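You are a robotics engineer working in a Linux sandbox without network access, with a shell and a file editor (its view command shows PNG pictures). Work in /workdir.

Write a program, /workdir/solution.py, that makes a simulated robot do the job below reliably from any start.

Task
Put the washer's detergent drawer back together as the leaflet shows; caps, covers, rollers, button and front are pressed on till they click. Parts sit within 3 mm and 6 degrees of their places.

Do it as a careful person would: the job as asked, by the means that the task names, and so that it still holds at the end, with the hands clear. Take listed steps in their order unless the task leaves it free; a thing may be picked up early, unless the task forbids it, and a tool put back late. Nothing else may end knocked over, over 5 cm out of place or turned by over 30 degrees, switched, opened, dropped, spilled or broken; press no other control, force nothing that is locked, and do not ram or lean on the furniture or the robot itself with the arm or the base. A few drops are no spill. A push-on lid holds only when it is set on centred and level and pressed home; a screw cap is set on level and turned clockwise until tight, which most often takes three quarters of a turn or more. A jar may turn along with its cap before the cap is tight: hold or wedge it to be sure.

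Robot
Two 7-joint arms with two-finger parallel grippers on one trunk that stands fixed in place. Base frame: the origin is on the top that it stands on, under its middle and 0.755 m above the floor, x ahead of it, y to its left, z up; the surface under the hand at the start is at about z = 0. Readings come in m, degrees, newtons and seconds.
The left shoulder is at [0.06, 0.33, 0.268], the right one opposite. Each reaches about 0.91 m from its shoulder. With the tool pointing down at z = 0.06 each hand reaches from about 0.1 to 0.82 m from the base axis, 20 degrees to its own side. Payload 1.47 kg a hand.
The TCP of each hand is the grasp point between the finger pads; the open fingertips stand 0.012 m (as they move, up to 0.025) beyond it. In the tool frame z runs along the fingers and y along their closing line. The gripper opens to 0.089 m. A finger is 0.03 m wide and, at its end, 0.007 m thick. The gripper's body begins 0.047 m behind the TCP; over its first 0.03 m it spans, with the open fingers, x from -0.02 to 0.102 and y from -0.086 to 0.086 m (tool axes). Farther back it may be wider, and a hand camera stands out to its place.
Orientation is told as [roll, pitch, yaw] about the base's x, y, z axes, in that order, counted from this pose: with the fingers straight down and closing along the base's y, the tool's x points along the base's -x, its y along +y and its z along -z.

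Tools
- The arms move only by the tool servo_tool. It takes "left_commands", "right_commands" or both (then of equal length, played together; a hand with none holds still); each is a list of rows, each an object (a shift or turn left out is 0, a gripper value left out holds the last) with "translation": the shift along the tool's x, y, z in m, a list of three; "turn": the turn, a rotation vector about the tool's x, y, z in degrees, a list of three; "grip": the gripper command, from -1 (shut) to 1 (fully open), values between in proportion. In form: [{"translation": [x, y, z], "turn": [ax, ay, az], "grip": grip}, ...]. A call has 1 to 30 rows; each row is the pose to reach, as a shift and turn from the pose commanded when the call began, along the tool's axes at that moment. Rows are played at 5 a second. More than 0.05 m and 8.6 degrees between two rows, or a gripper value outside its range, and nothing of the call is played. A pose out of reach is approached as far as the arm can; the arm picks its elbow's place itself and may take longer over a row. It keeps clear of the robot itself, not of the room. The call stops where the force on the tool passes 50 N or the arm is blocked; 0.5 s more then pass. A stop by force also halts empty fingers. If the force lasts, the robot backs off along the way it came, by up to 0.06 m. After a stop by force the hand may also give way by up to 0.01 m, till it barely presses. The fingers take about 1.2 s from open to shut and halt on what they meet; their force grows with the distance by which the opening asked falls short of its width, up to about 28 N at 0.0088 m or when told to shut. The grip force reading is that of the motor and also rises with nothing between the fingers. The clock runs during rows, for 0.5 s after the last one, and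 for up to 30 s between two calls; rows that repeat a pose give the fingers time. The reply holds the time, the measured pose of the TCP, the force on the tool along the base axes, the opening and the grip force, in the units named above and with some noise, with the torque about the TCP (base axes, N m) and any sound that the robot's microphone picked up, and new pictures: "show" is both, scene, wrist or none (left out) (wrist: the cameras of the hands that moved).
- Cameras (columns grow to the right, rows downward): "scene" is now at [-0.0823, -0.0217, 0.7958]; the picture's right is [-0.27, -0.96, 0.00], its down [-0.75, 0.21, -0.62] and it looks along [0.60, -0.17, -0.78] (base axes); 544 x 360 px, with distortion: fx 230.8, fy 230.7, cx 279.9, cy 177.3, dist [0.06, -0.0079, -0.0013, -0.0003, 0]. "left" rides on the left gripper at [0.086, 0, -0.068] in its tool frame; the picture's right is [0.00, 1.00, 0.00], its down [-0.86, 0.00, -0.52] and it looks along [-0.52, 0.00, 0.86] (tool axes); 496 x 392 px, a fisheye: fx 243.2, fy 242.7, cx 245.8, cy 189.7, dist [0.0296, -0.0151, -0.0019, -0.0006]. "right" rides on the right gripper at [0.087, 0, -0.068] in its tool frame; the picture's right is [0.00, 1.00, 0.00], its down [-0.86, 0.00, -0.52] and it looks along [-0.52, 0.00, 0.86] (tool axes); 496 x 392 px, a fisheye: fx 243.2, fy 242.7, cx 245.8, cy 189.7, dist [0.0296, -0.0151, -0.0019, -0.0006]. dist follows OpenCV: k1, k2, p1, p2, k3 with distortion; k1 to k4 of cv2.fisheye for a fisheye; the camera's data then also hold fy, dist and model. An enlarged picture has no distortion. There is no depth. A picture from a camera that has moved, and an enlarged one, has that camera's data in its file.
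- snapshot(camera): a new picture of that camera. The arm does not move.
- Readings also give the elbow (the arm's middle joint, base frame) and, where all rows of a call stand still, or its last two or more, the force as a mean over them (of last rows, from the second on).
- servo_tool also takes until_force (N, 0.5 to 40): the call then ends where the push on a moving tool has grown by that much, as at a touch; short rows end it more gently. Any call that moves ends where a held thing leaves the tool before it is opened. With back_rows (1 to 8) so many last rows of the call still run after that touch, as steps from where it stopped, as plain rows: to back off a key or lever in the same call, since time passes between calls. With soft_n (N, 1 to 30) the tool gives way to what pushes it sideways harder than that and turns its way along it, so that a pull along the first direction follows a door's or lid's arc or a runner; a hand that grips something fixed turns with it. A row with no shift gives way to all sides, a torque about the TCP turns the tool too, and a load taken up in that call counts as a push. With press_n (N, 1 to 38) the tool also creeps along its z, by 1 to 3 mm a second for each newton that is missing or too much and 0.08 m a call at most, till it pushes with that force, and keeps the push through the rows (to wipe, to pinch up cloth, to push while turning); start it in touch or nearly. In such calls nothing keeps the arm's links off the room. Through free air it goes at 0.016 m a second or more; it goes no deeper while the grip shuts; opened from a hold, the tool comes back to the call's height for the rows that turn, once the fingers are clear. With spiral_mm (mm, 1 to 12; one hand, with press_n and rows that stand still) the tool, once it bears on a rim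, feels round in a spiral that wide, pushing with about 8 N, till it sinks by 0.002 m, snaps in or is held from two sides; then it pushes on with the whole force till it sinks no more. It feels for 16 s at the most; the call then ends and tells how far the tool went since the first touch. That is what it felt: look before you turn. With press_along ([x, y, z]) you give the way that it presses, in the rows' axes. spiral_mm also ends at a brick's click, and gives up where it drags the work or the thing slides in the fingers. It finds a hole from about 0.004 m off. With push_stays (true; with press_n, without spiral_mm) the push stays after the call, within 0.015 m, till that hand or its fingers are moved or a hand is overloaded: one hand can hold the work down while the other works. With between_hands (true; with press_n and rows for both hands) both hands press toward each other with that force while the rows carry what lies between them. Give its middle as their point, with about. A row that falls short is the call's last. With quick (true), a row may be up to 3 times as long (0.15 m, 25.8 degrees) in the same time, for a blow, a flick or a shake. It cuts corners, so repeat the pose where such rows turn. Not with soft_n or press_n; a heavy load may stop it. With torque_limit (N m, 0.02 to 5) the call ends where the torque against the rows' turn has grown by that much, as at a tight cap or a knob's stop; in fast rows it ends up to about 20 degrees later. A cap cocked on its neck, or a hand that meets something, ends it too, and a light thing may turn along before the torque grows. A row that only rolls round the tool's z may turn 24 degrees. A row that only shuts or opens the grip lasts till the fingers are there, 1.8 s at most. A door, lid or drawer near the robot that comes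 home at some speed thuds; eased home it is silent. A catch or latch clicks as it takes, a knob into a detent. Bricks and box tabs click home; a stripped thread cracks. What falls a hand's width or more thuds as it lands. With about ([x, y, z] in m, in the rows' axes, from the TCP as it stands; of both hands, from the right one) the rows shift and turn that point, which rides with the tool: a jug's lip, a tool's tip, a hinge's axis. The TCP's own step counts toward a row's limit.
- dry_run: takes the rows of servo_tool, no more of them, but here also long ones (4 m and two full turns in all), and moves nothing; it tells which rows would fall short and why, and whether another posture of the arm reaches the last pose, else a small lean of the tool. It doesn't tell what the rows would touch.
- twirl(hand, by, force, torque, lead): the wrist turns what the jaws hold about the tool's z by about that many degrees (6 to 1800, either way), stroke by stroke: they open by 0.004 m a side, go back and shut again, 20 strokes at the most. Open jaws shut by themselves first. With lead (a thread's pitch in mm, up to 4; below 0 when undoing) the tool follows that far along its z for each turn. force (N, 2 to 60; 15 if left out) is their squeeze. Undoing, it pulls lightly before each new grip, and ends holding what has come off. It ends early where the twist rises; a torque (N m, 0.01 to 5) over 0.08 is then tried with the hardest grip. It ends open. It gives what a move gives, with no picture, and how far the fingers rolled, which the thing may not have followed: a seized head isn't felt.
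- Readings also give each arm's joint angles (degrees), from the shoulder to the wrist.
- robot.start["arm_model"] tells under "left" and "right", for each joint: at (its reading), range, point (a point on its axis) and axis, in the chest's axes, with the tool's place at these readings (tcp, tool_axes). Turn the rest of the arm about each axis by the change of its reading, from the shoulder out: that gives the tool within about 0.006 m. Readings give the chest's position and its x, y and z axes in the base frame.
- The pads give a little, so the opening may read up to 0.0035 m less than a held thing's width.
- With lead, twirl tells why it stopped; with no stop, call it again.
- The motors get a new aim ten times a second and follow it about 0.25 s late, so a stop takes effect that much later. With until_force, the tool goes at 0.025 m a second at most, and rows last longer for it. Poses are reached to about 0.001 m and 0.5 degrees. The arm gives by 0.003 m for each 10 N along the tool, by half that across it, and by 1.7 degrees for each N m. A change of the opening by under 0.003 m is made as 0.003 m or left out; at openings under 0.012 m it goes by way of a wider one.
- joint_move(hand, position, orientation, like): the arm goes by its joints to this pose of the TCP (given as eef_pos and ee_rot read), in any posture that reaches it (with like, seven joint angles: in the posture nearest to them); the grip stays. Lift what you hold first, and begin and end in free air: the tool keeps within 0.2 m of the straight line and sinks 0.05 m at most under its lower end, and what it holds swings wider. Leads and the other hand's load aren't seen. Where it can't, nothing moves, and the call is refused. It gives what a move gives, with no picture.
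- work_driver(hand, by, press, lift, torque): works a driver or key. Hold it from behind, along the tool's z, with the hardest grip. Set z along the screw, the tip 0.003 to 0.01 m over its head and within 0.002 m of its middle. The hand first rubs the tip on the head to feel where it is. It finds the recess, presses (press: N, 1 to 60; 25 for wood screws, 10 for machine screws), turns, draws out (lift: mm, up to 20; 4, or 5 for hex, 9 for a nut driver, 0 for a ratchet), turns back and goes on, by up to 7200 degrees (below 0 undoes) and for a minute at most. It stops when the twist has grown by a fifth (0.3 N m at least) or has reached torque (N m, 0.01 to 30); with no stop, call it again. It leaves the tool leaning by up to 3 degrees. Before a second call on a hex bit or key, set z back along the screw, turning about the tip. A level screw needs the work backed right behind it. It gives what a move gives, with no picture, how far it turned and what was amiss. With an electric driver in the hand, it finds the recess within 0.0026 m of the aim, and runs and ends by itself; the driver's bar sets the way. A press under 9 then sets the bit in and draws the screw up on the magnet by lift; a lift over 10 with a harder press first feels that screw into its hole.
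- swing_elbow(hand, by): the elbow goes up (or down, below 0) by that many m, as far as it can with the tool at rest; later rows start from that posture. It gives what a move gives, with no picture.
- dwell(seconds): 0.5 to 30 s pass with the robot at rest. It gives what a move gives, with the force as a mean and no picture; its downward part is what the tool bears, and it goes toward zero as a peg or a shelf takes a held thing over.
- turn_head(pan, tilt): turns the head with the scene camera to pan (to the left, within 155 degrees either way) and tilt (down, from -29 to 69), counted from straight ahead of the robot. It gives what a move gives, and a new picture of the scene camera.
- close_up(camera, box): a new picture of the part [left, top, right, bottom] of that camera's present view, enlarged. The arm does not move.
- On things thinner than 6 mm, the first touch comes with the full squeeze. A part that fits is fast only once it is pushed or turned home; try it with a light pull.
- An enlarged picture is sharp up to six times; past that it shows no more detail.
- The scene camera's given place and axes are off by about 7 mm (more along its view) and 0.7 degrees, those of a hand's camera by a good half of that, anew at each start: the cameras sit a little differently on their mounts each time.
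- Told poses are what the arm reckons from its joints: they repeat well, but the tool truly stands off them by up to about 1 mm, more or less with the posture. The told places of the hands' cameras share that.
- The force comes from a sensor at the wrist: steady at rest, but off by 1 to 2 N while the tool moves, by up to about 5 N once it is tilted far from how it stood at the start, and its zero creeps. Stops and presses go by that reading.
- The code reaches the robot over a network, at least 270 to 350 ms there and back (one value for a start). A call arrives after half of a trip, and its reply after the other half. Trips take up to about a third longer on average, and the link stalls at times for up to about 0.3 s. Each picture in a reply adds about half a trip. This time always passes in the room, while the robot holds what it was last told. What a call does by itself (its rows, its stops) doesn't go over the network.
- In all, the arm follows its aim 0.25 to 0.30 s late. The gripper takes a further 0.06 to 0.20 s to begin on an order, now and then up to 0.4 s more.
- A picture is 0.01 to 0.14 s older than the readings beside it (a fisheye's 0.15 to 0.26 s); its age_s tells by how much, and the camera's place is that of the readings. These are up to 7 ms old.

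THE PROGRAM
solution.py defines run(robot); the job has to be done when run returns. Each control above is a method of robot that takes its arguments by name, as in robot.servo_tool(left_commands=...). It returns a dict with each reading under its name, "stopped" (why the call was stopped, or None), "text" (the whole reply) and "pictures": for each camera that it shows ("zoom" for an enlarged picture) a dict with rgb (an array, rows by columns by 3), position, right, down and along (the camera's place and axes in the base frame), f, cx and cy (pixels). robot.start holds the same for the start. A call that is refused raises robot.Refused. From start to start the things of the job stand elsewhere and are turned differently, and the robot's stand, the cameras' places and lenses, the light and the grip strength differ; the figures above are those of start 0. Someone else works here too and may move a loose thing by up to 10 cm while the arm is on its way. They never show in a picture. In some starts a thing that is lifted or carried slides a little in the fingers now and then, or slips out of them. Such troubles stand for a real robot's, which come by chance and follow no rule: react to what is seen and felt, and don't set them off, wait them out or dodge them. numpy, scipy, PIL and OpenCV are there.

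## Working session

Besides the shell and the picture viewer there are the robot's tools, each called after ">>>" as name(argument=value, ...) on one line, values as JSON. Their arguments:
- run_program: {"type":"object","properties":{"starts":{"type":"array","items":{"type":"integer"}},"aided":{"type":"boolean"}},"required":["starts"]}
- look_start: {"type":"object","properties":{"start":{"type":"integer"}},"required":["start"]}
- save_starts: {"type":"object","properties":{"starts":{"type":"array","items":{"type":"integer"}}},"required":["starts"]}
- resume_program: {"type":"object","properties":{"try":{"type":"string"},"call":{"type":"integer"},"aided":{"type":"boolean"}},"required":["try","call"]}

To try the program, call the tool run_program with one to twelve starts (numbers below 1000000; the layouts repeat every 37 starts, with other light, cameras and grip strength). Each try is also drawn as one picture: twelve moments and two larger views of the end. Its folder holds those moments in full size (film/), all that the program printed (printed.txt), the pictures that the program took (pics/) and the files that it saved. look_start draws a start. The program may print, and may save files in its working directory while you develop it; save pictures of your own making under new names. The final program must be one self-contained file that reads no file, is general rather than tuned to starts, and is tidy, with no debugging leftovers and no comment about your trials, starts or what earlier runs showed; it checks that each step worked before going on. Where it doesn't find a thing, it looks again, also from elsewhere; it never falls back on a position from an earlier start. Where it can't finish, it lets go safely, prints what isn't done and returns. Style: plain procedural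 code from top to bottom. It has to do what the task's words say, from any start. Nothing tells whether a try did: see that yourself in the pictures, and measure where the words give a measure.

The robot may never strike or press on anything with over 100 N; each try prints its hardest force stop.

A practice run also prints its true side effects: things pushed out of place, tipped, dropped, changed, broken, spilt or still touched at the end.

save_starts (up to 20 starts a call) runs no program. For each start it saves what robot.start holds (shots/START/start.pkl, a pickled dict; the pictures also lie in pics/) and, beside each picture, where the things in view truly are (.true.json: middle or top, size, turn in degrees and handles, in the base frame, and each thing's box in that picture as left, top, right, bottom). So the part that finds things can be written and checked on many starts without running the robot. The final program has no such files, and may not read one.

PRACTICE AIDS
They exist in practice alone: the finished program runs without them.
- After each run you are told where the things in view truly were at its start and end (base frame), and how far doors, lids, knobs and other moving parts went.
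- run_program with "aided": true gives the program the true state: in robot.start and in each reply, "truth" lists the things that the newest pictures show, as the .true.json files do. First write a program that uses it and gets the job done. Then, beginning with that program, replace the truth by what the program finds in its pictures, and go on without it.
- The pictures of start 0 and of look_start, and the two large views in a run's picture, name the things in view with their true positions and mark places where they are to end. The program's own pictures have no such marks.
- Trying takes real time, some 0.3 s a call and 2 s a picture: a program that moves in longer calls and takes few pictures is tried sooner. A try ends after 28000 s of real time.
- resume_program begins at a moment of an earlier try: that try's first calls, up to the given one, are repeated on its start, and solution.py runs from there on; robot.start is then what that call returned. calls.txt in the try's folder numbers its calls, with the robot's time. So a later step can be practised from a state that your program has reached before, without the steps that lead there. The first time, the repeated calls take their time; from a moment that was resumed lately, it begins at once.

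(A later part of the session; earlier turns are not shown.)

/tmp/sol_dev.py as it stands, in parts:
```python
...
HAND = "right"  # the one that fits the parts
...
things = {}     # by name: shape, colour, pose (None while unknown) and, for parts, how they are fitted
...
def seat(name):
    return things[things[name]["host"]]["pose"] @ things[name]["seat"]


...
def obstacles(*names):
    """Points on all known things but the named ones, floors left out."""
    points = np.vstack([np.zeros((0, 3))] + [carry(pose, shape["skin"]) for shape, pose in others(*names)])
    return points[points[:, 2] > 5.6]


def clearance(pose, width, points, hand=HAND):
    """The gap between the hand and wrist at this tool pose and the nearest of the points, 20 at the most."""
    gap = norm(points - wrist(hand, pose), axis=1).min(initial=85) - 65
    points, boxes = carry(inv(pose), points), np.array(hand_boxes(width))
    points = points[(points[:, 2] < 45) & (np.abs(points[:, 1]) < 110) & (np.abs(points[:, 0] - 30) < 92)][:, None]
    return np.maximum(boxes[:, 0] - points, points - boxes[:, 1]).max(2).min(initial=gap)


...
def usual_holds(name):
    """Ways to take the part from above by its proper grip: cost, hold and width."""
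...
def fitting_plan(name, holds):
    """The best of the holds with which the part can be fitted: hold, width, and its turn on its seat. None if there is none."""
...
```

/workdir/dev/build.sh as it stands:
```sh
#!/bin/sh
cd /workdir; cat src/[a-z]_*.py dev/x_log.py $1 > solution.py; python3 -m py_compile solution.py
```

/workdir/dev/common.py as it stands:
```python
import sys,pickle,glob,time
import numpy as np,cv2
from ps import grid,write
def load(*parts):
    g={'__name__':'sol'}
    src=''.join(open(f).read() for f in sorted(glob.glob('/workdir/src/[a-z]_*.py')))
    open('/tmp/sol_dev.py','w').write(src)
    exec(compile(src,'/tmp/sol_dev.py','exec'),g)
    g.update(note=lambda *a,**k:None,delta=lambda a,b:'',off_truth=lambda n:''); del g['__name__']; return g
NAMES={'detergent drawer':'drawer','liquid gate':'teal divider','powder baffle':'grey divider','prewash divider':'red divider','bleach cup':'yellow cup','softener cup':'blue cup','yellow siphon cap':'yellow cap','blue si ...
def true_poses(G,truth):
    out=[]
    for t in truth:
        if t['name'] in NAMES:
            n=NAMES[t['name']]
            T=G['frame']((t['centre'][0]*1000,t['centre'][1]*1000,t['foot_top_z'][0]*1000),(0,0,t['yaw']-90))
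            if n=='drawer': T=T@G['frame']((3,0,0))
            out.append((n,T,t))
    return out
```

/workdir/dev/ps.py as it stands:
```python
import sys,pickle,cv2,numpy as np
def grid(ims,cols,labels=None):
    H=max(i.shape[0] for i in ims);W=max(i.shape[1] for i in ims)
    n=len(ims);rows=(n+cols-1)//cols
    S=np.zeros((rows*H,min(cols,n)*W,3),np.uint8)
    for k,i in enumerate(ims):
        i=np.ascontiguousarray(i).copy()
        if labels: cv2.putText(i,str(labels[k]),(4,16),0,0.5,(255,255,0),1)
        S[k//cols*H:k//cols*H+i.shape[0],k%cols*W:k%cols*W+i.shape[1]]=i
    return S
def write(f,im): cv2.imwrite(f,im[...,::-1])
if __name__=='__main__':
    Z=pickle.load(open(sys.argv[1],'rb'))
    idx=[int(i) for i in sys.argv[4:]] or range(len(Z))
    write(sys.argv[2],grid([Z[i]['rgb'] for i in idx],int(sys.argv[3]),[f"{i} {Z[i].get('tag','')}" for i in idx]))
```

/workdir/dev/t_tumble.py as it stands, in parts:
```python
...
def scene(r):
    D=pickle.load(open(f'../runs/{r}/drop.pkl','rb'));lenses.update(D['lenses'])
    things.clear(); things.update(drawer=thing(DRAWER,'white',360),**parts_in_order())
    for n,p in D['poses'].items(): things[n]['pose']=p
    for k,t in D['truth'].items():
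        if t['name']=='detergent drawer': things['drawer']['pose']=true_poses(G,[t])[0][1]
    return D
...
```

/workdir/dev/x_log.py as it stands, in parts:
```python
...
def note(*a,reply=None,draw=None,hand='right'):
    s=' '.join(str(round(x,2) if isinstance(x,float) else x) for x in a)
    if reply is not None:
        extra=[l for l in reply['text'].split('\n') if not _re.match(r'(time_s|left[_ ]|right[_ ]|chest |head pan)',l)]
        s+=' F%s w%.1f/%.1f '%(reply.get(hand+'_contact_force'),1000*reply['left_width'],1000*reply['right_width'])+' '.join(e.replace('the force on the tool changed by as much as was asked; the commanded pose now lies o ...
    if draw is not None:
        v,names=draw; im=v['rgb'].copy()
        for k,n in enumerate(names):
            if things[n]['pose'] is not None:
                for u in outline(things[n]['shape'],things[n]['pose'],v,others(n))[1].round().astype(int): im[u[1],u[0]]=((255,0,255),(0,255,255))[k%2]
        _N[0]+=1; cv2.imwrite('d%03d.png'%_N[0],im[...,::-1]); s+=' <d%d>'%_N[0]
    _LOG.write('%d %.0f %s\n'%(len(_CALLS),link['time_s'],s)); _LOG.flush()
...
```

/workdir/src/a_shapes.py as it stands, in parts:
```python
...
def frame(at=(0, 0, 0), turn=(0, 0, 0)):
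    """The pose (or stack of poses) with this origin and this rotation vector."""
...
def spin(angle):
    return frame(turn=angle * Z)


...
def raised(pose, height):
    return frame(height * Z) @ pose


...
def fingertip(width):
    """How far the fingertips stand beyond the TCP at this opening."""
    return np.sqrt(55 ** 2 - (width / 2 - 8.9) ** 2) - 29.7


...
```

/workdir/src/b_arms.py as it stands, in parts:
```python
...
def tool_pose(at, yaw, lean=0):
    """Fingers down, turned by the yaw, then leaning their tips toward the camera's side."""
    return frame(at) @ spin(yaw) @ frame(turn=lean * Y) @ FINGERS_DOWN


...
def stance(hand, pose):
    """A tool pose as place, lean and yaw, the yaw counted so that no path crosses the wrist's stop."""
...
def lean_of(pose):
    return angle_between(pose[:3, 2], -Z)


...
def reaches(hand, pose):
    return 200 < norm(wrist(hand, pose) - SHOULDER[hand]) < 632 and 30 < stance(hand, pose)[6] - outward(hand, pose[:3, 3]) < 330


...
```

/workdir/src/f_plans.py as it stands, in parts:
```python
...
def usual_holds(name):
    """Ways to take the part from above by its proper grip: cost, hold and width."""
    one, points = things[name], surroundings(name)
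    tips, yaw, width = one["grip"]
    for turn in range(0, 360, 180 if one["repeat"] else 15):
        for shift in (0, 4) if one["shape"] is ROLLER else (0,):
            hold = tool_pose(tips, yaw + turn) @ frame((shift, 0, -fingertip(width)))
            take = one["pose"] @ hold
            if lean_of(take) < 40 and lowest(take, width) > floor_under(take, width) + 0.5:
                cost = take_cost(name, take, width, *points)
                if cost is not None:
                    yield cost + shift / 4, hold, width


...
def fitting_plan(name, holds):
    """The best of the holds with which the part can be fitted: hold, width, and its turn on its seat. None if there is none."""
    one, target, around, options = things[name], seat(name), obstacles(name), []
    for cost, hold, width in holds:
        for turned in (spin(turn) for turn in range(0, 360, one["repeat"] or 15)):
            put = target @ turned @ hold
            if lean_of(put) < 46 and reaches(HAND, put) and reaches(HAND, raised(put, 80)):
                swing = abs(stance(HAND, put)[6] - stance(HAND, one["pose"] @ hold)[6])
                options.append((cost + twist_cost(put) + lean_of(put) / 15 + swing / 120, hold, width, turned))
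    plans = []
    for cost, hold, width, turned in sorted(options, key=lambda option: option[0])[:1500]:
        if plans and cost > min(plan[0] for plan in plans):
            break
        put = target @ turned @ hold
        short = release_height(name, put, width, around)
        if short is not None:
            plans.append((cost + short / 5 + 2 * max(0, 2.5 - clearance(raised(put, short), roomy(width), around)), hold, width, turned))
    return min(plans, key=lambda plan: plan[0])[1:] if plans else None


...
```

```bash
        raise RuntimeError("the drawer isn't where it was")
    things[name]["pose"], seen = refit(name, views + head_view(centre(name)), [1, 1, 3, 1, 1, 1])
    note(name, "after", round(seen, 2), delta(seat(name), things[name]["pose"]), off_truth(name), draw=(views[0], [name]))
    if seen < SEEN or not at_seat(name):
        raise RuntimeError("it isn't seen in its place")


def withdraw():
    """After a mishap: brings the hand up over all parts, and sets down what it still holds."""
    ask("dwell", seconds=0.5)
    if held and abs(opening(HAND) - held["width"]) > 1.5:
        held.clear()
    go(aloft(aims[HAND]), pace=10)
    if held:
        for _, _, pose in resting_plans(held["name"], [(0, held["hold"], held["width"])]):
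            set_down(pose)
            return
        go(raised(aims[HAND], -overhead(aims[HAND])), pace=4, until_force=3)
        let_go()


def fit_part(name):
    """Fits the part, looking for it anew after each mishap. Returns whether that has worked."""
    one, in_doubt = things[name], things[name]["pose"] is None
    for _ in range(12):
        try:
            if in_doubt:
                withdraw()
                if not follow_drawer(views_of(centre("drawer"), 150, 260, 15, 1), 4):
                    find_drawer()
                find(name)
            in_doubt = True
            if not at_seat(name):
                one["clicked"] = False
                plan = fitting_plan(name, usual_holds(name))
                holds = [] if plan else list(pinch_holds(name))
                plan = plan or fitting_plan(name, holds)
                note(name, "plan", plan is not None, len(holds))
                if plan is None:
                    set_right(name, holds)
                    continue
                take(name, *plan[:2])
                insert(name, plan[2])
            if one["gape"] is not None and not one["clicked"]:
                press(name)
            check(name)
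            one["fitted"] = True
            return True
        except (RuntimeError, link["robot"].Refused) as mishap:
            print(f"{name}: {mishap}")
            note("MISHAP", name, mishap, tool(HAND)[:3, 3].round())
            in_doubt = True
    return False
E
cat > src/z_run.py <<'E'


# ---------------------------------------------------------------------------------- the job


def run(robot):
    connect(robot)
    parts = parts_in_order()
    things.clear()
    things.update(parts, drawer=thing(DRAWER, "white", 360))
    try:
        for hand in SHOULDER:
            if tool(hand)[2, 3] < 340:
                move(hand, raised(tool(hand), 350 - tool(hand)[2, 3]))
        unfold("left", (400, 440, 340))
        unfold("right", (520, -250, 340))
        calibrate_cameras()
        survey(list(parts))
        for name in parts:
            if not fit_part(name):
                break
        withdraw()
        go(raised(aims[HAND], 120))
    except (RuntimeError, robot.Refused) as mishap:
        print(f"Stopped: {mishap}")
    left = [name for name, one in parts.items() if not one["fitted"]]
    print("Not fitted: " + ", ".join(left) if left else "The drawer is back together.")
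E
sed -i 's/^from scipy.spatial.transform import Rotation/from scipy.spatial import cKDTree\nfrom scipy.spatial.transform import Rotation/' src/a_shapes.py
python3 - <<'E'
p='/workdir/dev/common.py'; s=open(p).read()
s=s.replace("exec(compile(src,'/tmp/sol_dev.py','exec'),g); return g","exec(compile(src,'/tmp/sol_dev.py','exec'),g)\n    g.update(note=lambda *a,**k:None,delta=lambda a,b:'',off_truth=lambda n:''); del g['__name__']; return g")
open(p,'w').write(s)
E
cat > dev/t_plan.py <<'E'
from common import *
from t_tumble import *
out={}
for f in('016_start4','016_start8'): out.update(pickle.load(open(f'/tmp/tumble_{f}.pkl','rb'))[2])
for r in sys.argv[1:]:
    D=scene(r); P={}
    for i,y in enumerate((-450,80)):
        things[f'tray {i}']=thing(TRAY,'green',180); V=D['views'][y]
        p,s=best(search_upright(f'tray {i}',V,(np.array([530,y,20]),200))); things[f'tray {i}']['pose']=frame(p[:3,3]*[1,1,0],yaw_of(p)*Z); print('tray',s,p[:3,3].round(),yaw_of(p))
    things['leaflet']=dict(thing(LEAFLET,'white',360),pose=frame((280,-200,135),(0,60,0)))
    for (rr,k),p in out.items():
        if rr!=r: continue
        n=NAMES[k[0]]; n=[d for d in D['dropped'] if n in d and d not in P][0]
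        if 'cup' in n: p,s=right_way_round(n,p,D['views'][k]); print(n,tilt_of(p),D['truth'][k]['tilt'])
        things[n]['pose']=P[n]=settled(n,p)
    for n in P:
        t0=time.time(); h=things[n]['host']; keep=things[h]['pose']
        if h!='drawer': things[h]['pose']=seat(h)
        plan=fitting_plan(n,usual_holds(n)); kind='usual'; holds=[]
        if not plan: holds=list(pinch_holds(n)); plan=fitting_plan(n,holds); kind='pinch'
        if plan: put=seat(n)@plan[2]@plan[0]
        things[h]['pose']=keep
        if not plan:
            plan=next(resting_plans(n,holds),None); kind='rest'
            if plan: put=plan[2]@plan[0]; kind+=' tilt %.0f'%tilt_of(plan[2])
        print(r[-7:],n,'tilt %.0f'%tilt_of(P[n]),kind,len(holds),(stance(HAND,P[n]@plan[0]).round().astype(int),round(plan[1]),stance(HAND,put).round().astype(int)) if plan else None,'%.0fs'%(time.time()-t0),flush=True)
E
cd dev; sed -i "s/^MAIN=__name__=='__main__';//; s/^if MAIN:/if __name__=='__main__':/" t_tumble.py; export OMP_NUM_THREADS=1 OPENBLAS_NUM_THREADS=1; (timeout 550 python3 t_plan.py 016_start4 015_start9 > /tmp/o1 2>&1 & timeout 550 python3 t_plan.py 016_start8 016_start10 > /tmp/o2 2>&1; wait); cat /tmp/o1 /tmp/o2 | sed 's/array//g; s/  */ /g'
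```

```text
tray 0.7498639523983002 [ 526. -564. 1.] 176.15101075307433
tray 0.7341683506965637 [512. 44. 1.] 179.8008017538826
blue cup 6.252599808406779 6
_start4 teal divider tilt 60 pinch 221 (([ 535, -478, 65, 55, -2, 0, 268]), 3, ([ 531, -217, 67, -5, 0, 0, 275])) 2s
_start4 red divider tilt 90 rest tilt 90 11 (([ 541, -401, 21, 0, 0, 0, 252]), 60, ([ 611, -373, 21, 0, 0, 0, 180])) 1s
_start4 blue cup tilt 6 pinch 57 (([506, 3, 83, 0, 0, 0, 162]), 43, ([ 558, -169, 77, -1, 6, 0, 185])) 2s
_start4 yellow cap tilt 104 rest tilt 90 39 (([ 450, -112, 35, 23, 9, 0, 292]), 18, ([545, 86, 35, 10, -6, 0, 240])) 2s
_start4 left roller tilt 0 pinch 8 (([ 459, -228, 30, 0, 0, 0, 287]), 24, ([ 391, -178, 50, 0, 0, 0, 185])) 7s
_start4 blue cover tilt 25 usual 0 (([594, 9, 45, -25, -3, 0, 188]), 4, ([ 575, -168, 85, 0, 0, 0, 185])) 0s
_start4 right roller tilt 0 pinch 61 (([ 465, -339, 26, 0, 0, 0, 265]), 24, ([ 395, -296, 50, 0, 0, 0, 185])) 5s
_start4 button tilt 122 rest tilt 90 6 (([488, -58, 49, 8, 24, 0, 162]), 30, ([557, 72, 34, -6, -3, 0, 120])) 5s
tray 0.7105301916599274 [ 520. -464. -5.] 175.38498914524934
tray 0.7327401638031006 [511. 144. -4.] 179.84253842690902
Traceback (most recent call last):
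 File "/workdir/dev/t_plan.py", line 13, in <module>
 n=NAMES[k[0]]; n=[d for d in D['dropped'] if n in d and d not in P][0]
 ~~~~~~~~~~~~~~~~~~~~~~~~~~~~~~~~~~~~~~~~~~~~~~~~~~^^^
IndexError: list index out of range
tray 0.7507416605949402 [ 526. -513. -4.] 178.6135776942412
tray 0.6528922915458679 [508. 93. -1.] 179.49571048808426
yellow cup 89.55442402139475 90
blue cup 0.6962314665966925 0
_start8 grey divider tilt 90 pinch 50 (([ 524, -313, 29, -42, 15, 0, 70]), 26, ([ 480, -180, 68, -7, 44, 0, 189])) 2s
_start8 yellow cup tilt 90 rest tilt 90 31 (([446, 26, 54, -1, -25, 0, 178]), 52, ([ 440, -320, 91, 0, 59, 0, 180])) 1s
_start8 blue cup tilt 0 pinch 29 (([547, -67, 67, 0, 0, 0, 191]), 43, ([ 563, -113, 71, 0, 0, 0, 189])) 1s
_start8 yellow cover tilt 83 rest tilt 23 29 (([ 542, -117, 61, -34, -9, 0, 286]), 56, ([ 417, -348, 40, 25, 0, 0, 270])) 6s
_start8 left roller tilt 0 pinch 272 (([ 541, -422, 31, 0, 0, 0, 193]), 24, ([ 396, -135, 50, 0, 0, 0, 204])) 9s
_start8 blue cover tilt 0 usual 0 (([577, 60, 41, 0, 0, 0, 177]), 4, ([ 585, -110, 85, 0, 0, 0, 189])) 0s
_start8 right roller tilt 0 pinch 284 (([ 600, -345, 26, 0, 0, 0, 159]), 24, ([ 408, -251, 50, 0, 0, 0, 189])) 8s
_start8 button tilt 0 usual 0 (([521, 45, 85, 0, 0, 0, 209]), 30, ([ 453, -130, 72, 0, 0, 0, 204])) 0s
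tray 0.6785904467105865 [ 501. -498. -4.] 176.83301106800724
tray 0.7688458561897278 [511. 95. -5.] -0.03004005235467921
yellow cup 25.1391923302515 25
blue cup 101.85644266065891 77
start10 red divider tilt 90 rest 0 None 5s
start10 yellow cup tilt 25 usual 0 (([ 571, -269, 84, -1, -25, 0, 177]), 43, ([ 587, -320, 68, 0, 0, 0, 182])) 0s
start10 blue cup tilt 102 rest tilt 90 62 (([524, 73, 62, 5, -46, 0, 169]), 52, ([515, 23, 63, 20, 34, 0, 150])) 1s
start10 yellow cap tilt 90 pinch 37 (([505, 194, 34, -28, -35, 0, 142]), 18, ([ 573, -335, 75, 31, 33, 0, 137])) 3s
start10 yellow cover tilt 0 usual 0 (([ 599, -213, 40, 0, 0, 0, 182]), 4, ([ 609, -319, 85, 0, 0, 0, 182])) 0s
```

```bash
cd /workdir/dev; cat > t7.py <<'E'
from t_tumble import *
D=scene('016_start8'); n='right roller'
things[n]['pose']=frame((600,-345,0))
H=list(usual_holds(n)); print(len(H))
for c,h,w in H[:2]:
  for turn in (0,180):
    put=seat(n)@spin(turn)@h; print(c,[clearance(raised(put,m),30,obstacles(n)) for m in (0,15)])
print(fitting_plan(n,H))
print([(k[0],len(v)) for k,v in scene('016_start10')['views'].items() if isinstance(k,tuple)])
E
python3 t7.py
```

```text
40
1.6489873303200602 [np.float64(-3.248113698861051), np.float64(-1.2481136988610508)]
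1.6489873303200602 [np.float64(-3.248113698861051), np.float64(-1.2481136988610508)]
2.646502281246126 [np.float64(-3.248113698861051), np.float64(-1.2481136988610508)]
2.646502281246126 [np.float64(-3.248113698861051), np.float64(-1.2481136988610508)]
None
[('prewash divider', 3), ('bleach cup', 3), ('softener cup', 3), ('yellow siphon cap', 2), ('yellow cup cover', 3)]
```

```bash
cd /workdir/dev; cat > t7.py <<'E'
from t_tumble import *
D=scene('016_start8'); n='right roller'
things[n]['pose']=frame((600,-345,0))
for sh in (0,4,-4):
  for yaw in (0,180):
    h=tool_pose((0,0,1.5),yaw)@frame((sh,0,-fingertip(24))); put=seat(n)@h
    print(sh,yaw,stance(HAND,put).round(),[round(clearance(raised(put,m),30,obstacles(n)),1) for m in (0,15)],reaches(HAND,put))
print(things['drawer']['pose'][:3,3], [(k,v['pose'][:3,3].round()) for k,v in things.items() if v['pose'] is not None])
E
python3 t7.py
```

```text
0 0 [ 421. -249.   51.    0.   -0.    0.  369.] [np.float64(1.0), np.float64(1.0)] False
0 180 [ 421. -249.   51.    0.   -0.    0.  189.] [np.float64(1.0), np.float64(1.0)] True
4 0 [ 417. -250.   51.    0.   -0.    0.  369.] [np.float64(2.3), np.float64(5.0)] False
4 180 [ 425. -248.   51.    0.   -0.    0.  189.] [np.float64(-3.0), np.float64(-1.2)] True
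-4 0 [ 425. -248.   51.    0.   -0.    0.  369.] [np.float64(-3.0), np.float64(-1.2)] False
-4 180 [ 417. -250.   51.    0.   -0.    0.  189.] [np.float64(2.3), np.float64(5.0)] True
[ 525.96306502 -172.5306966     0.        ] [('drawer', array([ 526., -173.,    0.])), ('teal divider', array([ 527., -587.,    5.])), ('blue cap', array([436., 157.,   5.])), ('yellow cap', array([491., 157.,   5.])), ('right roller', array([ 600., -345.,    0.])), ('front', array([ 461., -510.,    5.]))]
```

```bash
cd /workdir; python3 - <<'E'
p='src/f_plans.py'; s=open(p).read()
s=s.replace("for shift in (0, 4) if","for shift in (-4, 4) if").replace("yield cost + shift / 4, hold, width","yield cost, hold, width")
s=s.replace('''if lean_of(put) < 46 and reaches''','''if lean_of(put) < (46 if one["gape"] is None else 27) and reaches''')
open(p,'w').write(s)
p='dev/x_log.py'; s=open(p).read()
s=s.replace("s=' '.join(str(round(x,2) if isinstance(x,float) else x) for x in a)","s=' '.join(str(round(float(x),2) if isinstance(x,float) else x) for x in a).replace('np.float64','')")
open(p,'w').write(s)
E
dev/build.sh
```

```text
(no output)
```

>>> run_program(starts=[4,6,10,0], aided=true)

```text
start 4: the program ran to its end; ended at 779 s after 420 calls; force stops 0; side effects: none; picture: runs/018_start4/film.png
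truly, at the start (base frame, m): detergent drawer middle [0.509, -0.227, 0.024], turned 95.0 degrees; liquid gate middle [0.52, -0.635, 0.035], turned 86.0 degrees; powder baffle middle [0.525, -0.555, 0.035], turned 86.0 degrees; prewash divider middle [0.53, -0.48, 0.035], turned 86.0 degrees; bleach cup middle [0.475, -0.04, 0.031], turned 90.0 degrees; softener cup middle [0.475, 0.033, 0.031], turned 90.0 degrees; yellow siphon cap middle [0.493, 0.107, 0.036], turned 90.0 degrees; yellow cup cover middle [0.578, -0.036, 0.018], turned 90.0 degrees; guide roller middle [0.59, -0.567, 0.012], turned 86.0 degrees; blue siphon cap middle [0.437, 0.107, 0.036], turned 90.0 degrees; blue cup cover middle [0.578, 0.037, 0.018], turned 90.0 degrees; guide roller middle [0.594, -0.503, 0.012], turned 86.0 degrees; release button middle [0.57, 0.115, 0.019], turned 90.0 degrees; drawer front panel middle [0.457, -0.556, 0.04], turned 86.0 degrees; green drying tray middle [0.51, 0.045, 0.006], turned 90.0 degrees; detergent drawer leaflet middle [0.26, -0.25, 0.133], turned 90.0 degrees
truly, at the end (base frame, m): detergent drawer middle [0.518, -0.227, 0.024], turned 95.0 degrees; liquid gate middle [0.541, -0.225, 0.034], turned 95.0 degrees; powder baffle middle [0.451, -0.233, 0.034], turned 95.0 degrees; prewash divider middle [0.471, -0.284, 0.034], turned 95.0 degrees; bleach cup middle [0.571, -0.275, 0.03], turned 95.0 degrees; softener cup middle [0.562, -0.169, 0.03], turned 96.0 degrees; yellow siphon cap middle [0.543, -0.278, 0.043], turned 54.0 degrees; yellow cup cover middle [0.593, -0.273, 0.062], turned 95.0 degrees; guide roller middle [0.411, -0.296, 0.031], turned 110.0 degrees; blue siphon cap middle [0.534, -0.172, 0.043], turned 67.0 degrees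; blue cup cover middle [0.584, -0.167, 0.062], turned 96.0 degrees; guide roller middle [0.4, -0.178, 0.031], turned 108.0 degrees; release button middle [0.451, -0.18, 0.048], turned 81.0 degrees; drawer front panel middle [0.632, -0.216, 0.04], turned 95.0 degrees; detergent drawer leaflet middle [0.26, -0.25, 0.133], turned 90.0 degrees; green drying tray middle [0.51, 0.045, 0.006], turned 90.0 degrees
yellow cover: it isn't where it was
The drawer is back together.

start 6: the program ran to its end; ended at 1323 s after 676 calls; force stops 0; side effects: none; picture: runs/018_start6/film.png
truly, at the start (base frame, m): detergent drawer middle [0.535, -0.267, 0.024], turned 88.0 degrees; liquid gate middle [0.506, -0.623, 0.035], turned 83.0 degrees; powder baffle middle [0.516, -0.543, 0.035], turned 83.0 degrees; prewash divider middle [0.525, -0.469, 0.035], turned 83.0 degrees; bleach cup middle [0.475, -0.04, 0.031], turned 90.0 degrees; softener cup middle [0.475, 0.033, 0.031], turned 90.0 degrees; yellow siphon cap middle [0.493, 0.107, 0.036], turned 90.0 degrees; yellow cup cover middle [0.578, -0.036, 0.018], turned 90.0 degrees; guide roller middle [0.579, -0.558, 0.012], turned 83.0 degrees; blue siphon cap middle [0.437, 0.107, 0.036], turned 90.0 degrees; blue cup cover middle [0.578, 0.037, 0.018], turned 90.0 degrees; guide roller middle [0.587, -0.494, 0.012], turned 83.0 degrees; release button middle [0.57, 0.115, 0.019], turned 90.0 degrees; drawer front panel middle [0.447, -0.54, 0.04], turned 83.0 degrees; detergent drawer leaflet middle [0.26, -0.25, 0.133], turned 90.0 degrees; green drying tray middle [0.51, 0.045, 0.006], turned 90.0 degrees
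truly, at the end (base frame, m): detergent drawer middle [0.541, -0.267, 0.024], turned 87.0 degrees; liquid gate middle [0.564, -0.268, 0.034], turned 87.0 degrees; powder baffle middle [0.473, -0.265, 0.034], turned 87.0 degrees; prewash divider middle [0.486, -0.317, 0.034], turned 87.0 degrees; bleach cup middle [0.587, -0.322, 0.03], turned 87.0 degrees; softener cup middle [0.591, -0.217, 0.03], turned 87.0 degrees; yellow siphon cap middle [0.559, -0.321, 0.043], turned 60.0 degrees; yellow cup cover middle [0.609, -0.323, 0.062], turned 87.0 degrees; guide roller middle [0.579, -0.558, 0.012], turned 83.0 degrees; blue siphon cap middle [0.563, -0.216, 0.043], turned 52.0 degrees; blue cup cover middle [0.613, -0.218, 0.062], turned 88.0 degrees; guide roller middle [0.587, -0.494, 0.012], turned 83.0 degrees; release button middle [0.571, 0.082, 0.019], turned 163.0 degrees; drawer front panel middle [0.447, -0.54, 0.04], turned 83.0 degrees; green drying tray middle [0.51, 0.045, 0.006], turned 90.0 degrees; detergent drawer leaflet middle [0.26, -0.25, 0.133], turned 90.0 degrees
button: it isn't where it was
button: it doesn't go in
button: it doesn't go in
button: it doesn't go in
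button: it doesn't go in
button: it doesn't go in
button: it doesn't go in
button: it doesn't go in
button: it doesn't go in
button: stopped in row 12 (right hand): the held thing left the tool; the commanded pose is now the measured one
button: the fingers haven't got it properly
Not fitted: button, left roller, right roller, front

start 10: the program ran to its end; ended at 887 s after 446 calls; force stops 0; side effects: none; picture: runs/018_start10/film.png
truly, at the start (base frame, m): detergent drawer middle [0.532, -0.226, 0.024], turned 108.0 degrees; liquid gate middle [0.495, -0.573, 0.035], turned 87.0 degrees; powder baffle middle [0.499, -0.493, 0.035], turned 87.0 degrees; prewash divider middle [0.503, -0.418, 0.035], turned 87.0 degrees; bleach cup middle [0.475, 0.01, 0.031], turned 90.0 degrees; softener cup middle [0.475, 0.083, 0.031], turned 90.0 degrees; yellow siphon cap middle [0.493, 0.157, 0.036], turned 90.0 degrees; yellow cup cover middle [0.578, 0.014, 0.018], turned 90.0 degrees; guide roller middle [0.564, -0.503, 0.012], turned 87.0 degrees; blue siphon cap middle [0.437, 0.157, 0.036], turned 90.0 degrees; blue cup cover middle [0.578, 0.087, 0.018], turned 90.0 degrees; guide roller middle [0.567, -0.439, 0.012], turned 87.0 degrees; release button middle [0.57, 0.165, 0.019], turned 90.0 degrees; drawer front panel middle [0.431, -0.495, 0.04], turned 87.0 degrees; detergent drawer leaflet middle [0.26, -0.2, 0.133], turned 90.0 degrees; green drying tray middle [0.51, 0.095, 0.006], turned 90.0 degrees
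truly, at the end (base frame, m): detergent drawer middle [0.536, -0.225, 0.024], turned 108.0 degrees; liquid gate middle [0.557, -0.218, 0.034], turned 108.0 degrees; powder baffle middle [0.472, -0.246, 0.034], turned 108.0 degrees; prewash divider middle [0.503, -0.293, 0.034], turned 108.0 degrees; bleach cup middle [0.598, -0.26, 0.03], turned 108.0 degrees; softener cup middle [0.565, -0.159, 0.03], turned 108.0 degrees; yellow siphon cap middle [0.571, -0.269, 0.043], turned 66.0 degrees; yellow cup cover middle [0.619, -0.253, 0.062], turned 108.0 degrees; guide roller middle [0.41, -0.205, 0.031], turned 126.0 degrees; blue siphon cap middle [0.538, -0.168, 0.043], turned 60.0 degrees; blue cup cover middle [0.586, -0.152, 0.062], turned 108.0 degrees; guide roller middle [0.447, -0.317, 0.031], turned 106.0 degrees; release button middle [0.46, -0.195, 0.048], turned 138.0 degrees; drawer front panel middle [0.645, -0.189, 0.04], turned 108.0 degrees; detergent drawer leaflet middle [0.26, -0.2, 0.133], turned 90.0 degrees; green drying tray middle [0.51, 0.095, 0.006], turned 90.0 degrees
grey divider: stopped in row 9 (right hand): the held thing left the tool; the commanded pose is now the measured one
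blue cover: the fingers haven't got it properly
The drawer is back together.

start 0: the program ran to its end; ended at 855 s after 440 calls; force stops 0; side effects: none; picture: runs/018_start0/film.png
truly, at the start (base frame, m): detergent drawer middle [0.535, -0.169, 0.024], turned 110.0 degrees; liquid gate middle [0.506, -0.534, 0.035], turned 91.0 degrees; powder baffle middle [0.504, -0.454, 0.035], turned 91.0 degrees; prewash divider middle [0.502, -0.379, 0.035], turned 91.0 degrees; bleach cup middle [0.475, 0.06, 0.031], turned 90.0 degrees; softener cup middle [0.475, 0.133, 0.031], turned 90.0 degrees; yellow siphon cap middle [0.493, 0.207, 0.036], turned 90.0 degrees; yellow cup cover middle [0.578, 0.064, 0.018], turned 90.0 degrees; guide roller middle [0.569, -0.46, 0.012], turned 91.0 degrees; blue siphon cap middle [0.437, 0.207, 0.036], turned 90.0 degrees; blue cup cover middle [0.578, 0.137, 0.018], turned 90.0 degrees; guide roller middle [0.567, -0.396, 0.012], turned 91.0 degrees; release button middle [0.57, 0.215, 0.019], turned 90.0 degrees; drawer front panel middle [0.436, -0.461, 0.04], turned 91.0 degrees; detergent drawer leaflet middle [0.26, -0.142, 0.133], turned 90.0 degrees; green drying tray middle [0.51, 0.145, 0.006], turned 90.0 degrees
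truly, at the end (base frame, m): detergent drawer middle [0.543, -0.164, 0.024], turned 108.0 degrees; liquid gate middle [0.565, -0.157, 0.034], turned 108.0 degrees; powder baffle middle [0.479, -0.185, 0.034], turned 108.0 degrees; prewash divider middle [0.51, -0.231, 0.034], turned 108.0 degrees; bleach cup middle [0.605, -0.199, 0.03], turned 108.0 degrees; softener cup middle [0.572, -0.099, 0.03], turned 108.0 degrees; yellow siphon cap middle [0.579, -0.207, 0.043], turned 73.0 degrees; yellow cup cover middle [0.626, -0.192, 0.062], turned 108.0 degrees; guide roller middle [0.454, -0.256, 0.031], turned 122.0 degrees; blue siphon cap middle [0.546, -0.108, 0.043], turned 76.0 degrees; blue cup cover middle [0.593, -0.092, 0.062], turned 109.0 degrees; guide roller middle [0.417, -0.144, 0.031], turned 114.0 degrees; release button middle [0.467, -0.134, 0.048], turned 139.0 degrees; drawer front panel middle [0.652, -0.128, 0.04], turned 108.0 degrees; detergent drawer leaflet middle [0.26, -0.142, 0.133], turned 90.0 degrees; green drying tray middle [0.51, 0.145, 0.006], turned 90.0 degrees
The drawer is back together.
```

```bash
cd /workdir/runs; grep -n "button" 018_start6/log.txt | cut -c1-175 | sed -n '2,34p'; echo; grep -B3 -A22 "MISHAP grey" 018_start10/log.txt | cut -c1-170; grep -B4 -A9 "MISHAP blue cover" 018_start10/log.txt | cut -c1-170
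```

```text
174:276 518 button plan True 0
175:280 524 button seen 0.05 [3.9 -2.4 -0.1 0.2 0.0 -0.2] off [-80.4, -204.9, -1.0] yaw 0.0 tilt 0 [494. -92.  42.   0.   0.  -0. 210.] 30 <d30>
176:280 524 MISHAP button it isn't where it was [490. -90.  92.]
178:291 544 button recognised 0.12 [0.12, 0.11, 0.11, 0.11, 0.11]
179:291 544 button inspected [490. -90.  20.] 0.12 ? <d31>
180:295 582 button recognised 0.67 [0.67, 0.34, 0.19, 0.0]
181:302 599 button recognised 0.81 [0.81, 0.81, 0.81, 0.8, 0.8]
182:302 599 button inspected [571. 115.  20.] 0.81 off [0.7, -1.0, 0.0] yaw 1.9 tilt 0 <d32>
183:302 599 button plan True 0
184:306 615 button seen 0.8 [-0.3 0.1 -0.1 0.1 -0.0 -5.6] off [0.7, -1.0, 0.0] yaw 1.9 tilt 0 [570. 114.  43.   0.  -0.   0. 206.] 30 <d33>
185:309 622 button down False False [-0.1 -0.1 -0.3 -0.1 -0.0 0.2]
186:310 624 button gripped 30.0 [ 0.1 -0.4  0.5]
190:317 633 button in hand [0.19, 0.19] [0.6 1.0 -0.5 0.1 0.4 0.3] <d34>
194:323 638 button in hand [0.19, 0.19] [0.2 1.0 -0.3 0.1 0.3 0.4] <d35>
198:329 644 button in hand [0.19, 0.19] [-0.0 0.8 -0.8 0.1 0.3 -0.1] <d36>
199:329 644 MISHAP button it doesn't go in [ 482. -212.  104.]
200:333 656 button set down True [-0.3 0.3 1.2 -0.2 -0.1 -0.3] [474.  11.  44.  -0.  -0.   0. 210.] 0
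202:344 678 button recognised 0.82 [0.82, 0.82, 0.81, 0.81, 0.81]
203:344 678 button inspected [474.  10.  20.] 0.82 off [0.5, -0.2, 0.0] yaw 16.5 tilt 0 <d37>
204:344 678 button plan True 0
205:348 694 button seen 0.89 [-0.1 0.0 0.4 -0.1 0.0 -3.5] off [0.5, -0.2, 0.0] yaw 16.5 tilt 0 [475.  10.  43.   0.   0.  -0. 204.] 30 <d38>
206:351 701 button down False False [-0.3 0.2 -0.0 -0.1 -0.1 -0.3]
207:352 703 button gripped 29.6 [ 0.1 -0.3  0.9]
211:359 710 button in hand [0.21, 0.21] [0.1 1.0 -0.9 0.0 0.4 0.3] <d39>
215:365 716 button in hand [0.18, 0.18] [0.2 0.9 -0.5 -0.0 0.4 0.1] <d40>
219:371 722 button in hand [0.22, 0.22] [-0.1 1.0 -0.5 0.1 0.4 0.3] <d41>
220:371 722 MISHAP button it doesn't go in [ 482. -212.  104.]
221:375 734 button set down True [0.5 -0.2 0.6 -0.2 -0.1 0.2] [474.  11.  44.  -0.  -0.   0. 225.] 0
223:386 755 button recognised 0.82 [0.82, 0.82, 0.81, 0.81, 0.81]
224:386 755 button inspected [474.  11.  20.] 0.82 off [0.9, -0.5, 0.0] yaw -7.1 tilt 0 <d42>
225:386 755 button plan True 0
226:390 772 button seen 0.89 [0.1 0.1 0.2 -0.1 -0.0 2.5] off [0.9, -0.5, 0.0] yaw -7.1 tilt 0 [475.  10.  43.   0.   0.  -0. 221.] 30 <d43>
227:393 779 button down False False [0.2 0.0 0.2 0.0 -0.1 0.1]

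55 137 grey divider down False False [0.5 -0.5 0.2 -0.2 -0.0 0.2]
56 139 grey divider gripped 2.9 [-2.1  0.4  0.5]
57 STOP stopped in row 9 (right hand): the held thing left the tool; the commanded pose is now the measured one
57 142 MISHAP grey divider stopped in row 9 (right hand): the held thing left the tool; the commanded pose is now the measured one [ 502. -492.  153.]
61 149 drawer 0.85 [-0.2 -0.5 0.4 -0.1 -0.1 -0.0]
68 164 teal divider recognised 0.84 [0.84, 0.0]
68 164 left roller recognised 0.93 [0.93, 0.0]
68 164 right roller recognised 0.93 [0.93, 0.08]
68 164 front recognised 0.89 [0.89, 0.0]
68 164 grey divider recognised 0.75 [0.75, 0.75, 0.75, 0.42, 0.3]
68 164 grey divider inspected [ 502. -492.   20.] 0.75 off [2.3, 0.2, 0.0] yaw 0.1 tilt 0 <d7>
68 164 grey divider plan True 0
72 187 grey divider seen 0.95 [-0.5 0.2 0.1 -0.4 0.3 -0.0] off [2.3, 0.2, 0.0] yaw 0.1 tilt 0 [ 502. -492.   71.   -0.    0.    0.   87.] 3 <d8>
75 194 grey divider down False False [0.1 0.5 -0.0 0.1 0.1 0.1]
76 196 grey divider gripped 2.9 [-0.2  0.1  0.1]
79 202 drawer 0.84 [0.2 -0.0 -0.1 0.0 -0.0 0.0]
82 204 drawer 0.77 [-0.0 -0.0 0.4 -0.1 0.1 0.0]
83 204 head 0.85 [-0.0 0.0 0.0 0.0 0.0 0.0]
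83 204 grey divider in hand [0.65, 0.68] [0.5 -0.3 -1.2 0.3 -0.3 -0.6] <d9>
85 210 grey divider enter [0. 0. 0.] [-0.4 -0.0 -4.8 -0.1 0.0 -0.1] [ 0.   0.1 -0.1]
86 214 grey divider in 0 [0.0 -0.0 -1.1 -0.0 -0.1 -0.0] [-1.1 -0.3  4.3]
90 219 drawer 0.87 [0.0 -0.2 -0.2 -0.0 0.0 -0.1]
91 219 head 0.86 [0.0 -0.0 0.0 -0.0 0.0 -0.0]
91 219 grey divider after 0.74 [0.1 0.5 -0.1 0.0 0.0 -0.4] off [1.0, 0.8, -0.3] yaw 0.1 tilt 0 <d10>
91 219 teal divider plan True 0
95 226 teal divider seen 0.9 [-0.5 0.1 0.2 -0.4 0.3 0.1] off [1.6, 0.2, 0.0] yaw 0.1 tilt 0 [ 498. -572.   71.   -0.    0.    0.   87.] 3 <d11>
229 464 blue cover plan True 0
233 471 blue cover seen 0.83 [-0.7 0.8 -0.5 -0.0 0.7 0.0] off [0.5, -0.2, 0.0] yaw 0.0 tilt 0 [578.  88.  40.  -0.   1.   0. 180.] 4 <d26>
236 478 blue cover down False False [0.4 0.4 -0.1 0.1 0.1 0.2]
237 480 blue cover gripped 0.0 [ 0.  -0.1  0.7]
239 483 MISHAP blue cover the fingers haven't got it properly [578.  88.  61.]
243 490 drawer 0.85 [0.4 -0.0 0.0 -0.0 -0.0 0.1]
250 505 yellow cover recognised 0.7 [0.7, 0.0]
250 505 button recognised 0.9 [0.9, 0.0]
250 505 blue cover recognised 0.62 [0.62, 0.6, 0.51, 0.5, 0.47]
250 505 blue cover inspected [578.  88.  20.] 0.62 off [0.3, 0.6, 0.0] yaw -0.0 tilt 0 <d27>
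250 505 blue cover plan True 0
254 540 blue cover seen 0.8 [-0.7 0.6 -0.4 0.0 0.6 -0.0] off [0.3, 0.6, 0.0] yaw -0.0 tilt 0 [505. 130.  40.   0.   1.  -0. 180.] 4 <d28>
257 548 blue cover down False False [0.1 0.1 0.1 0.1 0.1 -0.1]
258 550 blue cover gripped 4.0 [ 0.4 -0.4  0.4]
```

```bash
cd /workdir/runs; grep -h " press \| touch " 018_start0/log.txt | cut -d' ' -f3- | sed 's/  */ /g' | head -44; for s in 4 6 10 0; do grep -h " press .* 1$" 018_start$s/log.txt | cut -d' ' -f3- | sed 's/  */ /g; s/ press//' | tr '\n' ';'; echo; done
```

```text
blue cap touch True 1.4
blue cap press [0.4 0.4 3.9] [-0.5 -0.2 0. ] 0
blue cap press [0.3 0.6 8.4] [-0.5 -0.2 -0.2] 0
blue cap press [-0.2 0.8 12.9] [-0.4 -0.2 -0.4] 0
blue cap press [ 2.2 1.3 16.2] [ 0. 0.2 -1.4] 1
yellow cap touch True 1.5
yellow cap press [0.6 0.7 4.2] [-0.6 -0. 0. ] 0
yellow cap press [0.5 0.6 8.2] [-0.7 -0. -0.2] 0
yellow cap press [-0.5 0.5 12.8] [-0.3 -0. -1.4] 1
blue cover touch True 1.7
blue cover press [0.5 0.4 4.2] [0. 0.1 0.4] 0
blue cover press [0.7 0.7 7.5] [-0.5 -0.2 0.3] 0
blue cover press [ 0. 0. 13.] [-0.5 -0.1 0.2] 0
blue cover press [ 0.5 0.4 16.6] [-0.7 -0.1 -0.4] 0
blue cover press [ 1.3 0.2 19.3] [-0.6 -0. -1.2] 1
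yellow cover touch True 2.0
yellow cover press [1.1 0.3 3.7] [-0.6 -0.2 -0.3] 0
yellow cover press [0.1 0.1 7.9] [-0.7 -0.2 -0.4] 0
yellow cover press [-0.5 0.1 12.9] [-0.3 -0.2 -0.5] 0
yellow cover press [ 0.2 -0.3 16.6] [-0.7 0.1 -0.6] 0
yellow cover press [ 2. -0.2 18.3] [-0.3 -0. -1.8] 1
button touch True 1.6
button press [1.7 0.9 4.6] [-0.1 -0.1 -0.1] 0
button press [ 0.3 -0.3 12.8] [ 0.1 0.1 -0.3] 0
button press [ 1.5 1.4 15.2] [ 0. -0.1 -1.1] 1
left roller touch True 1.0
left roller press [ 0.4 -0.7 5.5] [ 0.7 0.2 -0.1] 0
left roller press [ 0.3 0.2 10.9] [ 0.5 -0.1 -0.2] 0
left roller press [ 0.2 -0.5 19.3] [ 0.6 0.1 -0.3] 0
left roller press [ 0.1 0.6 25.1] [ 0.8 -0.3 -0.4] 0
left roller press [ 0.8 -0.1 28.9] [ 0.4 0.1 -1.4] 1
right roller touch True 1.2
right roller press [ 0.2 -0.9 5.5] [ 0.6 -0.1 -0.2] 0
right roller press [ 0.2 0.2 12.6] [ 0.4 0.1 -0.3] 0
right roller press [ 1.6 -0.8 15.8] [ 0.1 -0.4 -1.2] 1
front touch True 1.1
front press [0.9 0.4 4. ] [-0.3 -0. -0.2] 0
front press [1.5 0.9 8.7] [-0.6 -0.1 -0.4] 0
front press [ 3.7 1.8 10.6] [-0.7 0.1 -1.2] 1
blue cap [ 0.2 -0.5 18.7] [-0.1 0.1 -1.2] 1;yellow cap [ 1.4 0. 27.6] [-0.3 0. -1.6] 1;blue cover [ 1.5 -0.1 20.6] [ 0. -0.1 -1.4] 1;yellow cover [ 3. 0. 20.1] [ 0.2 -0.2 -1.3] 1;button [ 1. 0.5 24. ] [ 0.2 0.1 -1.3] 1;left roller [ 0.7 1.1 21.5] [ 0.2 0.1 -1.5] 1;right roller [-1.6 1. 18.5] [-0.5 0.2 -1.3] 1;front [ 1.8 -1. 12.3] [-0.3 -0.2 -1.4] 1;
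blue cap [ 0.8 0.4 17.3] [-0.1 -0. -1.3] 1;yellow cap [ 1.6 -0.3 25.5] [-0.5 -0.1 -1.9] 1;blue cover [ 3.6 1.4 18.9] [-0.2 0. -1.1] 1;yellow cover [ 1.8 0.1 19.7] [ 0.1 0.2 -1.4] 1;
blue cap [ 0.7 0.5 22.5] [-0.3 -0.4 -1. ] 1;yellow cap [ 0.3 0. 25.9] [-0.6 -0.1 -1.3] 1;blue cover [ 2.3 0.9 23.7] [-0.2 -0. -1.6] 1;yellow cover [ 1.4 0.3 15.4] [-0.5 -0.1 -1.6] 1;button [-0.2 0.9 22.5] [-0.3 0.3 -1.2] 1;left roller [ 0.7 2.2 24.2] [ 0.2 0.1 -1.3] 1;right roller [ 0.4 0.8 23.1] [ 0.1 0.2 -1.1] 1;front [ 0.1 0.1 12. ] [-0.2 -0.3 -1. ] 1;
blue cap [ 2.2 1.3 16.2] [ 0. 0.2 -1.4] 1;yellow cap [-0.5 0.5 12.8] [-0.3 -0. -1.4] 1;blue cover [ 1.3 0.2 19.3] [-0.6 -0. -1.2] 1;yellow cover [ 2. -0.2 18.3] [-0.3 -0. -1.8] 1;button [ 1.5 1.4 15.2] [ 0. -0.1 -1.1] 1;left roller [ 0.8 -0.1 28.9] [ 0.4 0.1 -1.4] 1;right roller [ 1.6 -0.8 15.8] [ 0.1 -0.4 -1.2] 1;front [ 3.7 1.8 10.6] [-0.7 0.1 -1.2] 1;
```

```bash
cd /workdir/dev; cat > rp.py <<'E'
"""replay a run's calls with the current sources; stops at call N and hands over"""
from common import *
class Done(BaseException): pass
class Refused(Exception): pass
def zooms(run):
    start,calls=pickle.load(open(f'../runs/{run}/calls.pkl','rb'))
    return start,calls
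def pic(calls,i):
    r=calls[i-1][2]; return np.asarray(list(r['pictures'].values())[0]['rgb'])
if __name__=='__main__':
    ims=[];lab=[]
    for a in sys.argv[2:]:
        d,*idx=a.split(':'); s,c=zooms(d)
        for i in idx:
            im=cv2.imread(f'../runs/{d}/d{int(i[1:]):03d}.png')[...,::-1] if i[0]=='d' else pic(c,int(i))
            ims.append(cv2.resize(im,(400,400),interpolation=cv2.INTER_AREA)); lab.append(f'{d[-4:]} {i}')
    write('a.png',grid(ims,int(sys.argv[1]),lab))
E
grep -n "button" ../runs/018_start6/log.txt | head -2 | cut -c1-120; grep -h "in hand\| after " ../runs/018_start*/log.txt | awk '{k=$3" "$4; if($4=="in"||$4=="after")k=$3; print}' | sed -E 's/^[0-9]+ [0-9]+ //; s/ \[[-0-9. ]+\]( off.*| <d.*)$//' | sort | awk '{printf "%s; ",$0}' ; python3 rp.py 4 018_start6:316:d34:d3:d2
```

```text
16:24 51 button 0.53 off [-80.4, -204.9, -1.0] yaw 0.0 tilt 0
174:276 518 button plan True 0
blue cap after 0.73; blue cap after 0.75; blue cap after 0.8; blue cap after 0.82; blue cap in hand [0.81, 0.83]; blue cap in hand [0.84, 0.81]; blue cap in hand [0.85, 0.84]; blue cap in hand [0.88, 0.89]; blue cover after 0.68; blue cover after 0.7; blue cover after 0.74; blue cover after 0.75; blue cover in hand [0.63, 0.64]; blue cover in hand [0.68, 0.69]; blue cover in hand [0.68, 0.7]; blue cover in hand [0.7, 0.7]; blue cup after 0.77; blue cup after 0.8; blue cup after 0.81; blue cup after 0.82; blue cup in hand [0.78, 0.79]; blue cup in hand [0.79, 0.79]; blue cup in hand [0.83, 0.83]; blue cup in hand [0.84, 0.84]; button after 0.48; button after 0.65; button after 0.76; button in hand [0.17, 0.17]; button in hand [0.17, 0.18]; button in hand [0.18, 0.17]; button in hand [0.18, 0.18]; button in hand [0.18, 0.18]; button in hand [0.18, 0.18]; button in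 hand [0.18, 0.18]; button in hand [0.18, 0.18]; button in hand [0.18, 0.18]; button in hand [0.18, 0.18]; button in hand [0.18, 0.18]; button in hand [0.18, 0.18]; button in hand [0.19, 0.18]; button in hand [0.19, 0.19]; button in hand [0.19, 0.19]; button in hand [0.19, 0.19]; button in hand [0.19, 0.19]; button in hand [0.19, 0.19]; button in hand [0.2, 0.21]; button in hand [0.2, 0.2]; button in hand [0.21, 0.21]; button in hand [0.21, 0.21]; button in hand [0.21, 0.21]; button in hand [0.22, 0.22]; button in hand [0.42, 0.43]; button in hand [0.5, 0.51]; button in hand [0.55, 0.54]; front after 0.8; front after 0.8; front after 0.9; front in hand [0.79, 0.79]; front in hand [0.84, 0.79]; front in hand [0.87, 0.84]; grey divider after 0.69; grey divider after 0.72; grey divider after 0.72; grey divider after 0.74; grey divider in hand [0.54, 0.55]; grey divider in hand [0.58, 0.55]; grey divider in hand [0.58, 0.58]; grey divider in hand [0.59, 0.58]; grey divider in hand [0.59, 0.58]; grey divider in hand [0.65, 0.68]; left roller after 0.76; left roller after 0.76; left roller after 0.82; left roller in hand [0.68, 0.68]; left roller in hand [0.71, 0.72]; left roller in hand [0.76, 0.76]; red divider after 0.71; red divider after 0.77; red divider after 0.78; red divider after 0.81; red divider in hand [0.58, 0.56]; red divider in hand [0.59, 0.57]; red divider in hand [0.78, 0.69]; red divider in hand [0.82, 0.82]; right roller after 0.71; right roller after 0.75; right roller after 0.78; right roller in hand [0.65, 0.71]; right roller in hand [0.72, 0.72]; right roller in hand [0.78, 0.78]; teal divider after 0.73; teal divider after 0.74; teal divider after 0.76; teal divider after 0.8; teal divider in hand [0.42, 0.42]; teal divider in hand [0.46, 0.46]; teal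 divider in hand [0.72, 0.75]; teal divider in hand [0.77, 0.78]; yellow cap after 0.74; yellow cap after 0.75; yellow cap after 0.78; yellow cap after 0.79; yellow cap in hand [0.86, 0.87]; yellow cap in hand [0.87, 0.87]; yellow cap in hand [0.88, 0.88]; yellow cap in hand [0.9, 0.76]; yellow cover after 0.72; yellow cover after 0.74; yellow cover after 0.74; yellow cover after 0.76; yellow cover in hand [0.64, 0.64]; yellow cover in hand [0.66, 0.66]; yellow cover in hand [0.69, 0.66]; yellow cover in hand [0.74, 0.73]; yellow cup after 0.82; yellow cup after 0.84; yellow cup after 0.84; yellow cup after 0.89; yellow cup in hand [0.83, 0.83]; yellow cup in hand [0.85, 0.85]; yellow cup in hand [0.86, 0.86]; yellow cup in hand [0.87, 0.87]; 
```

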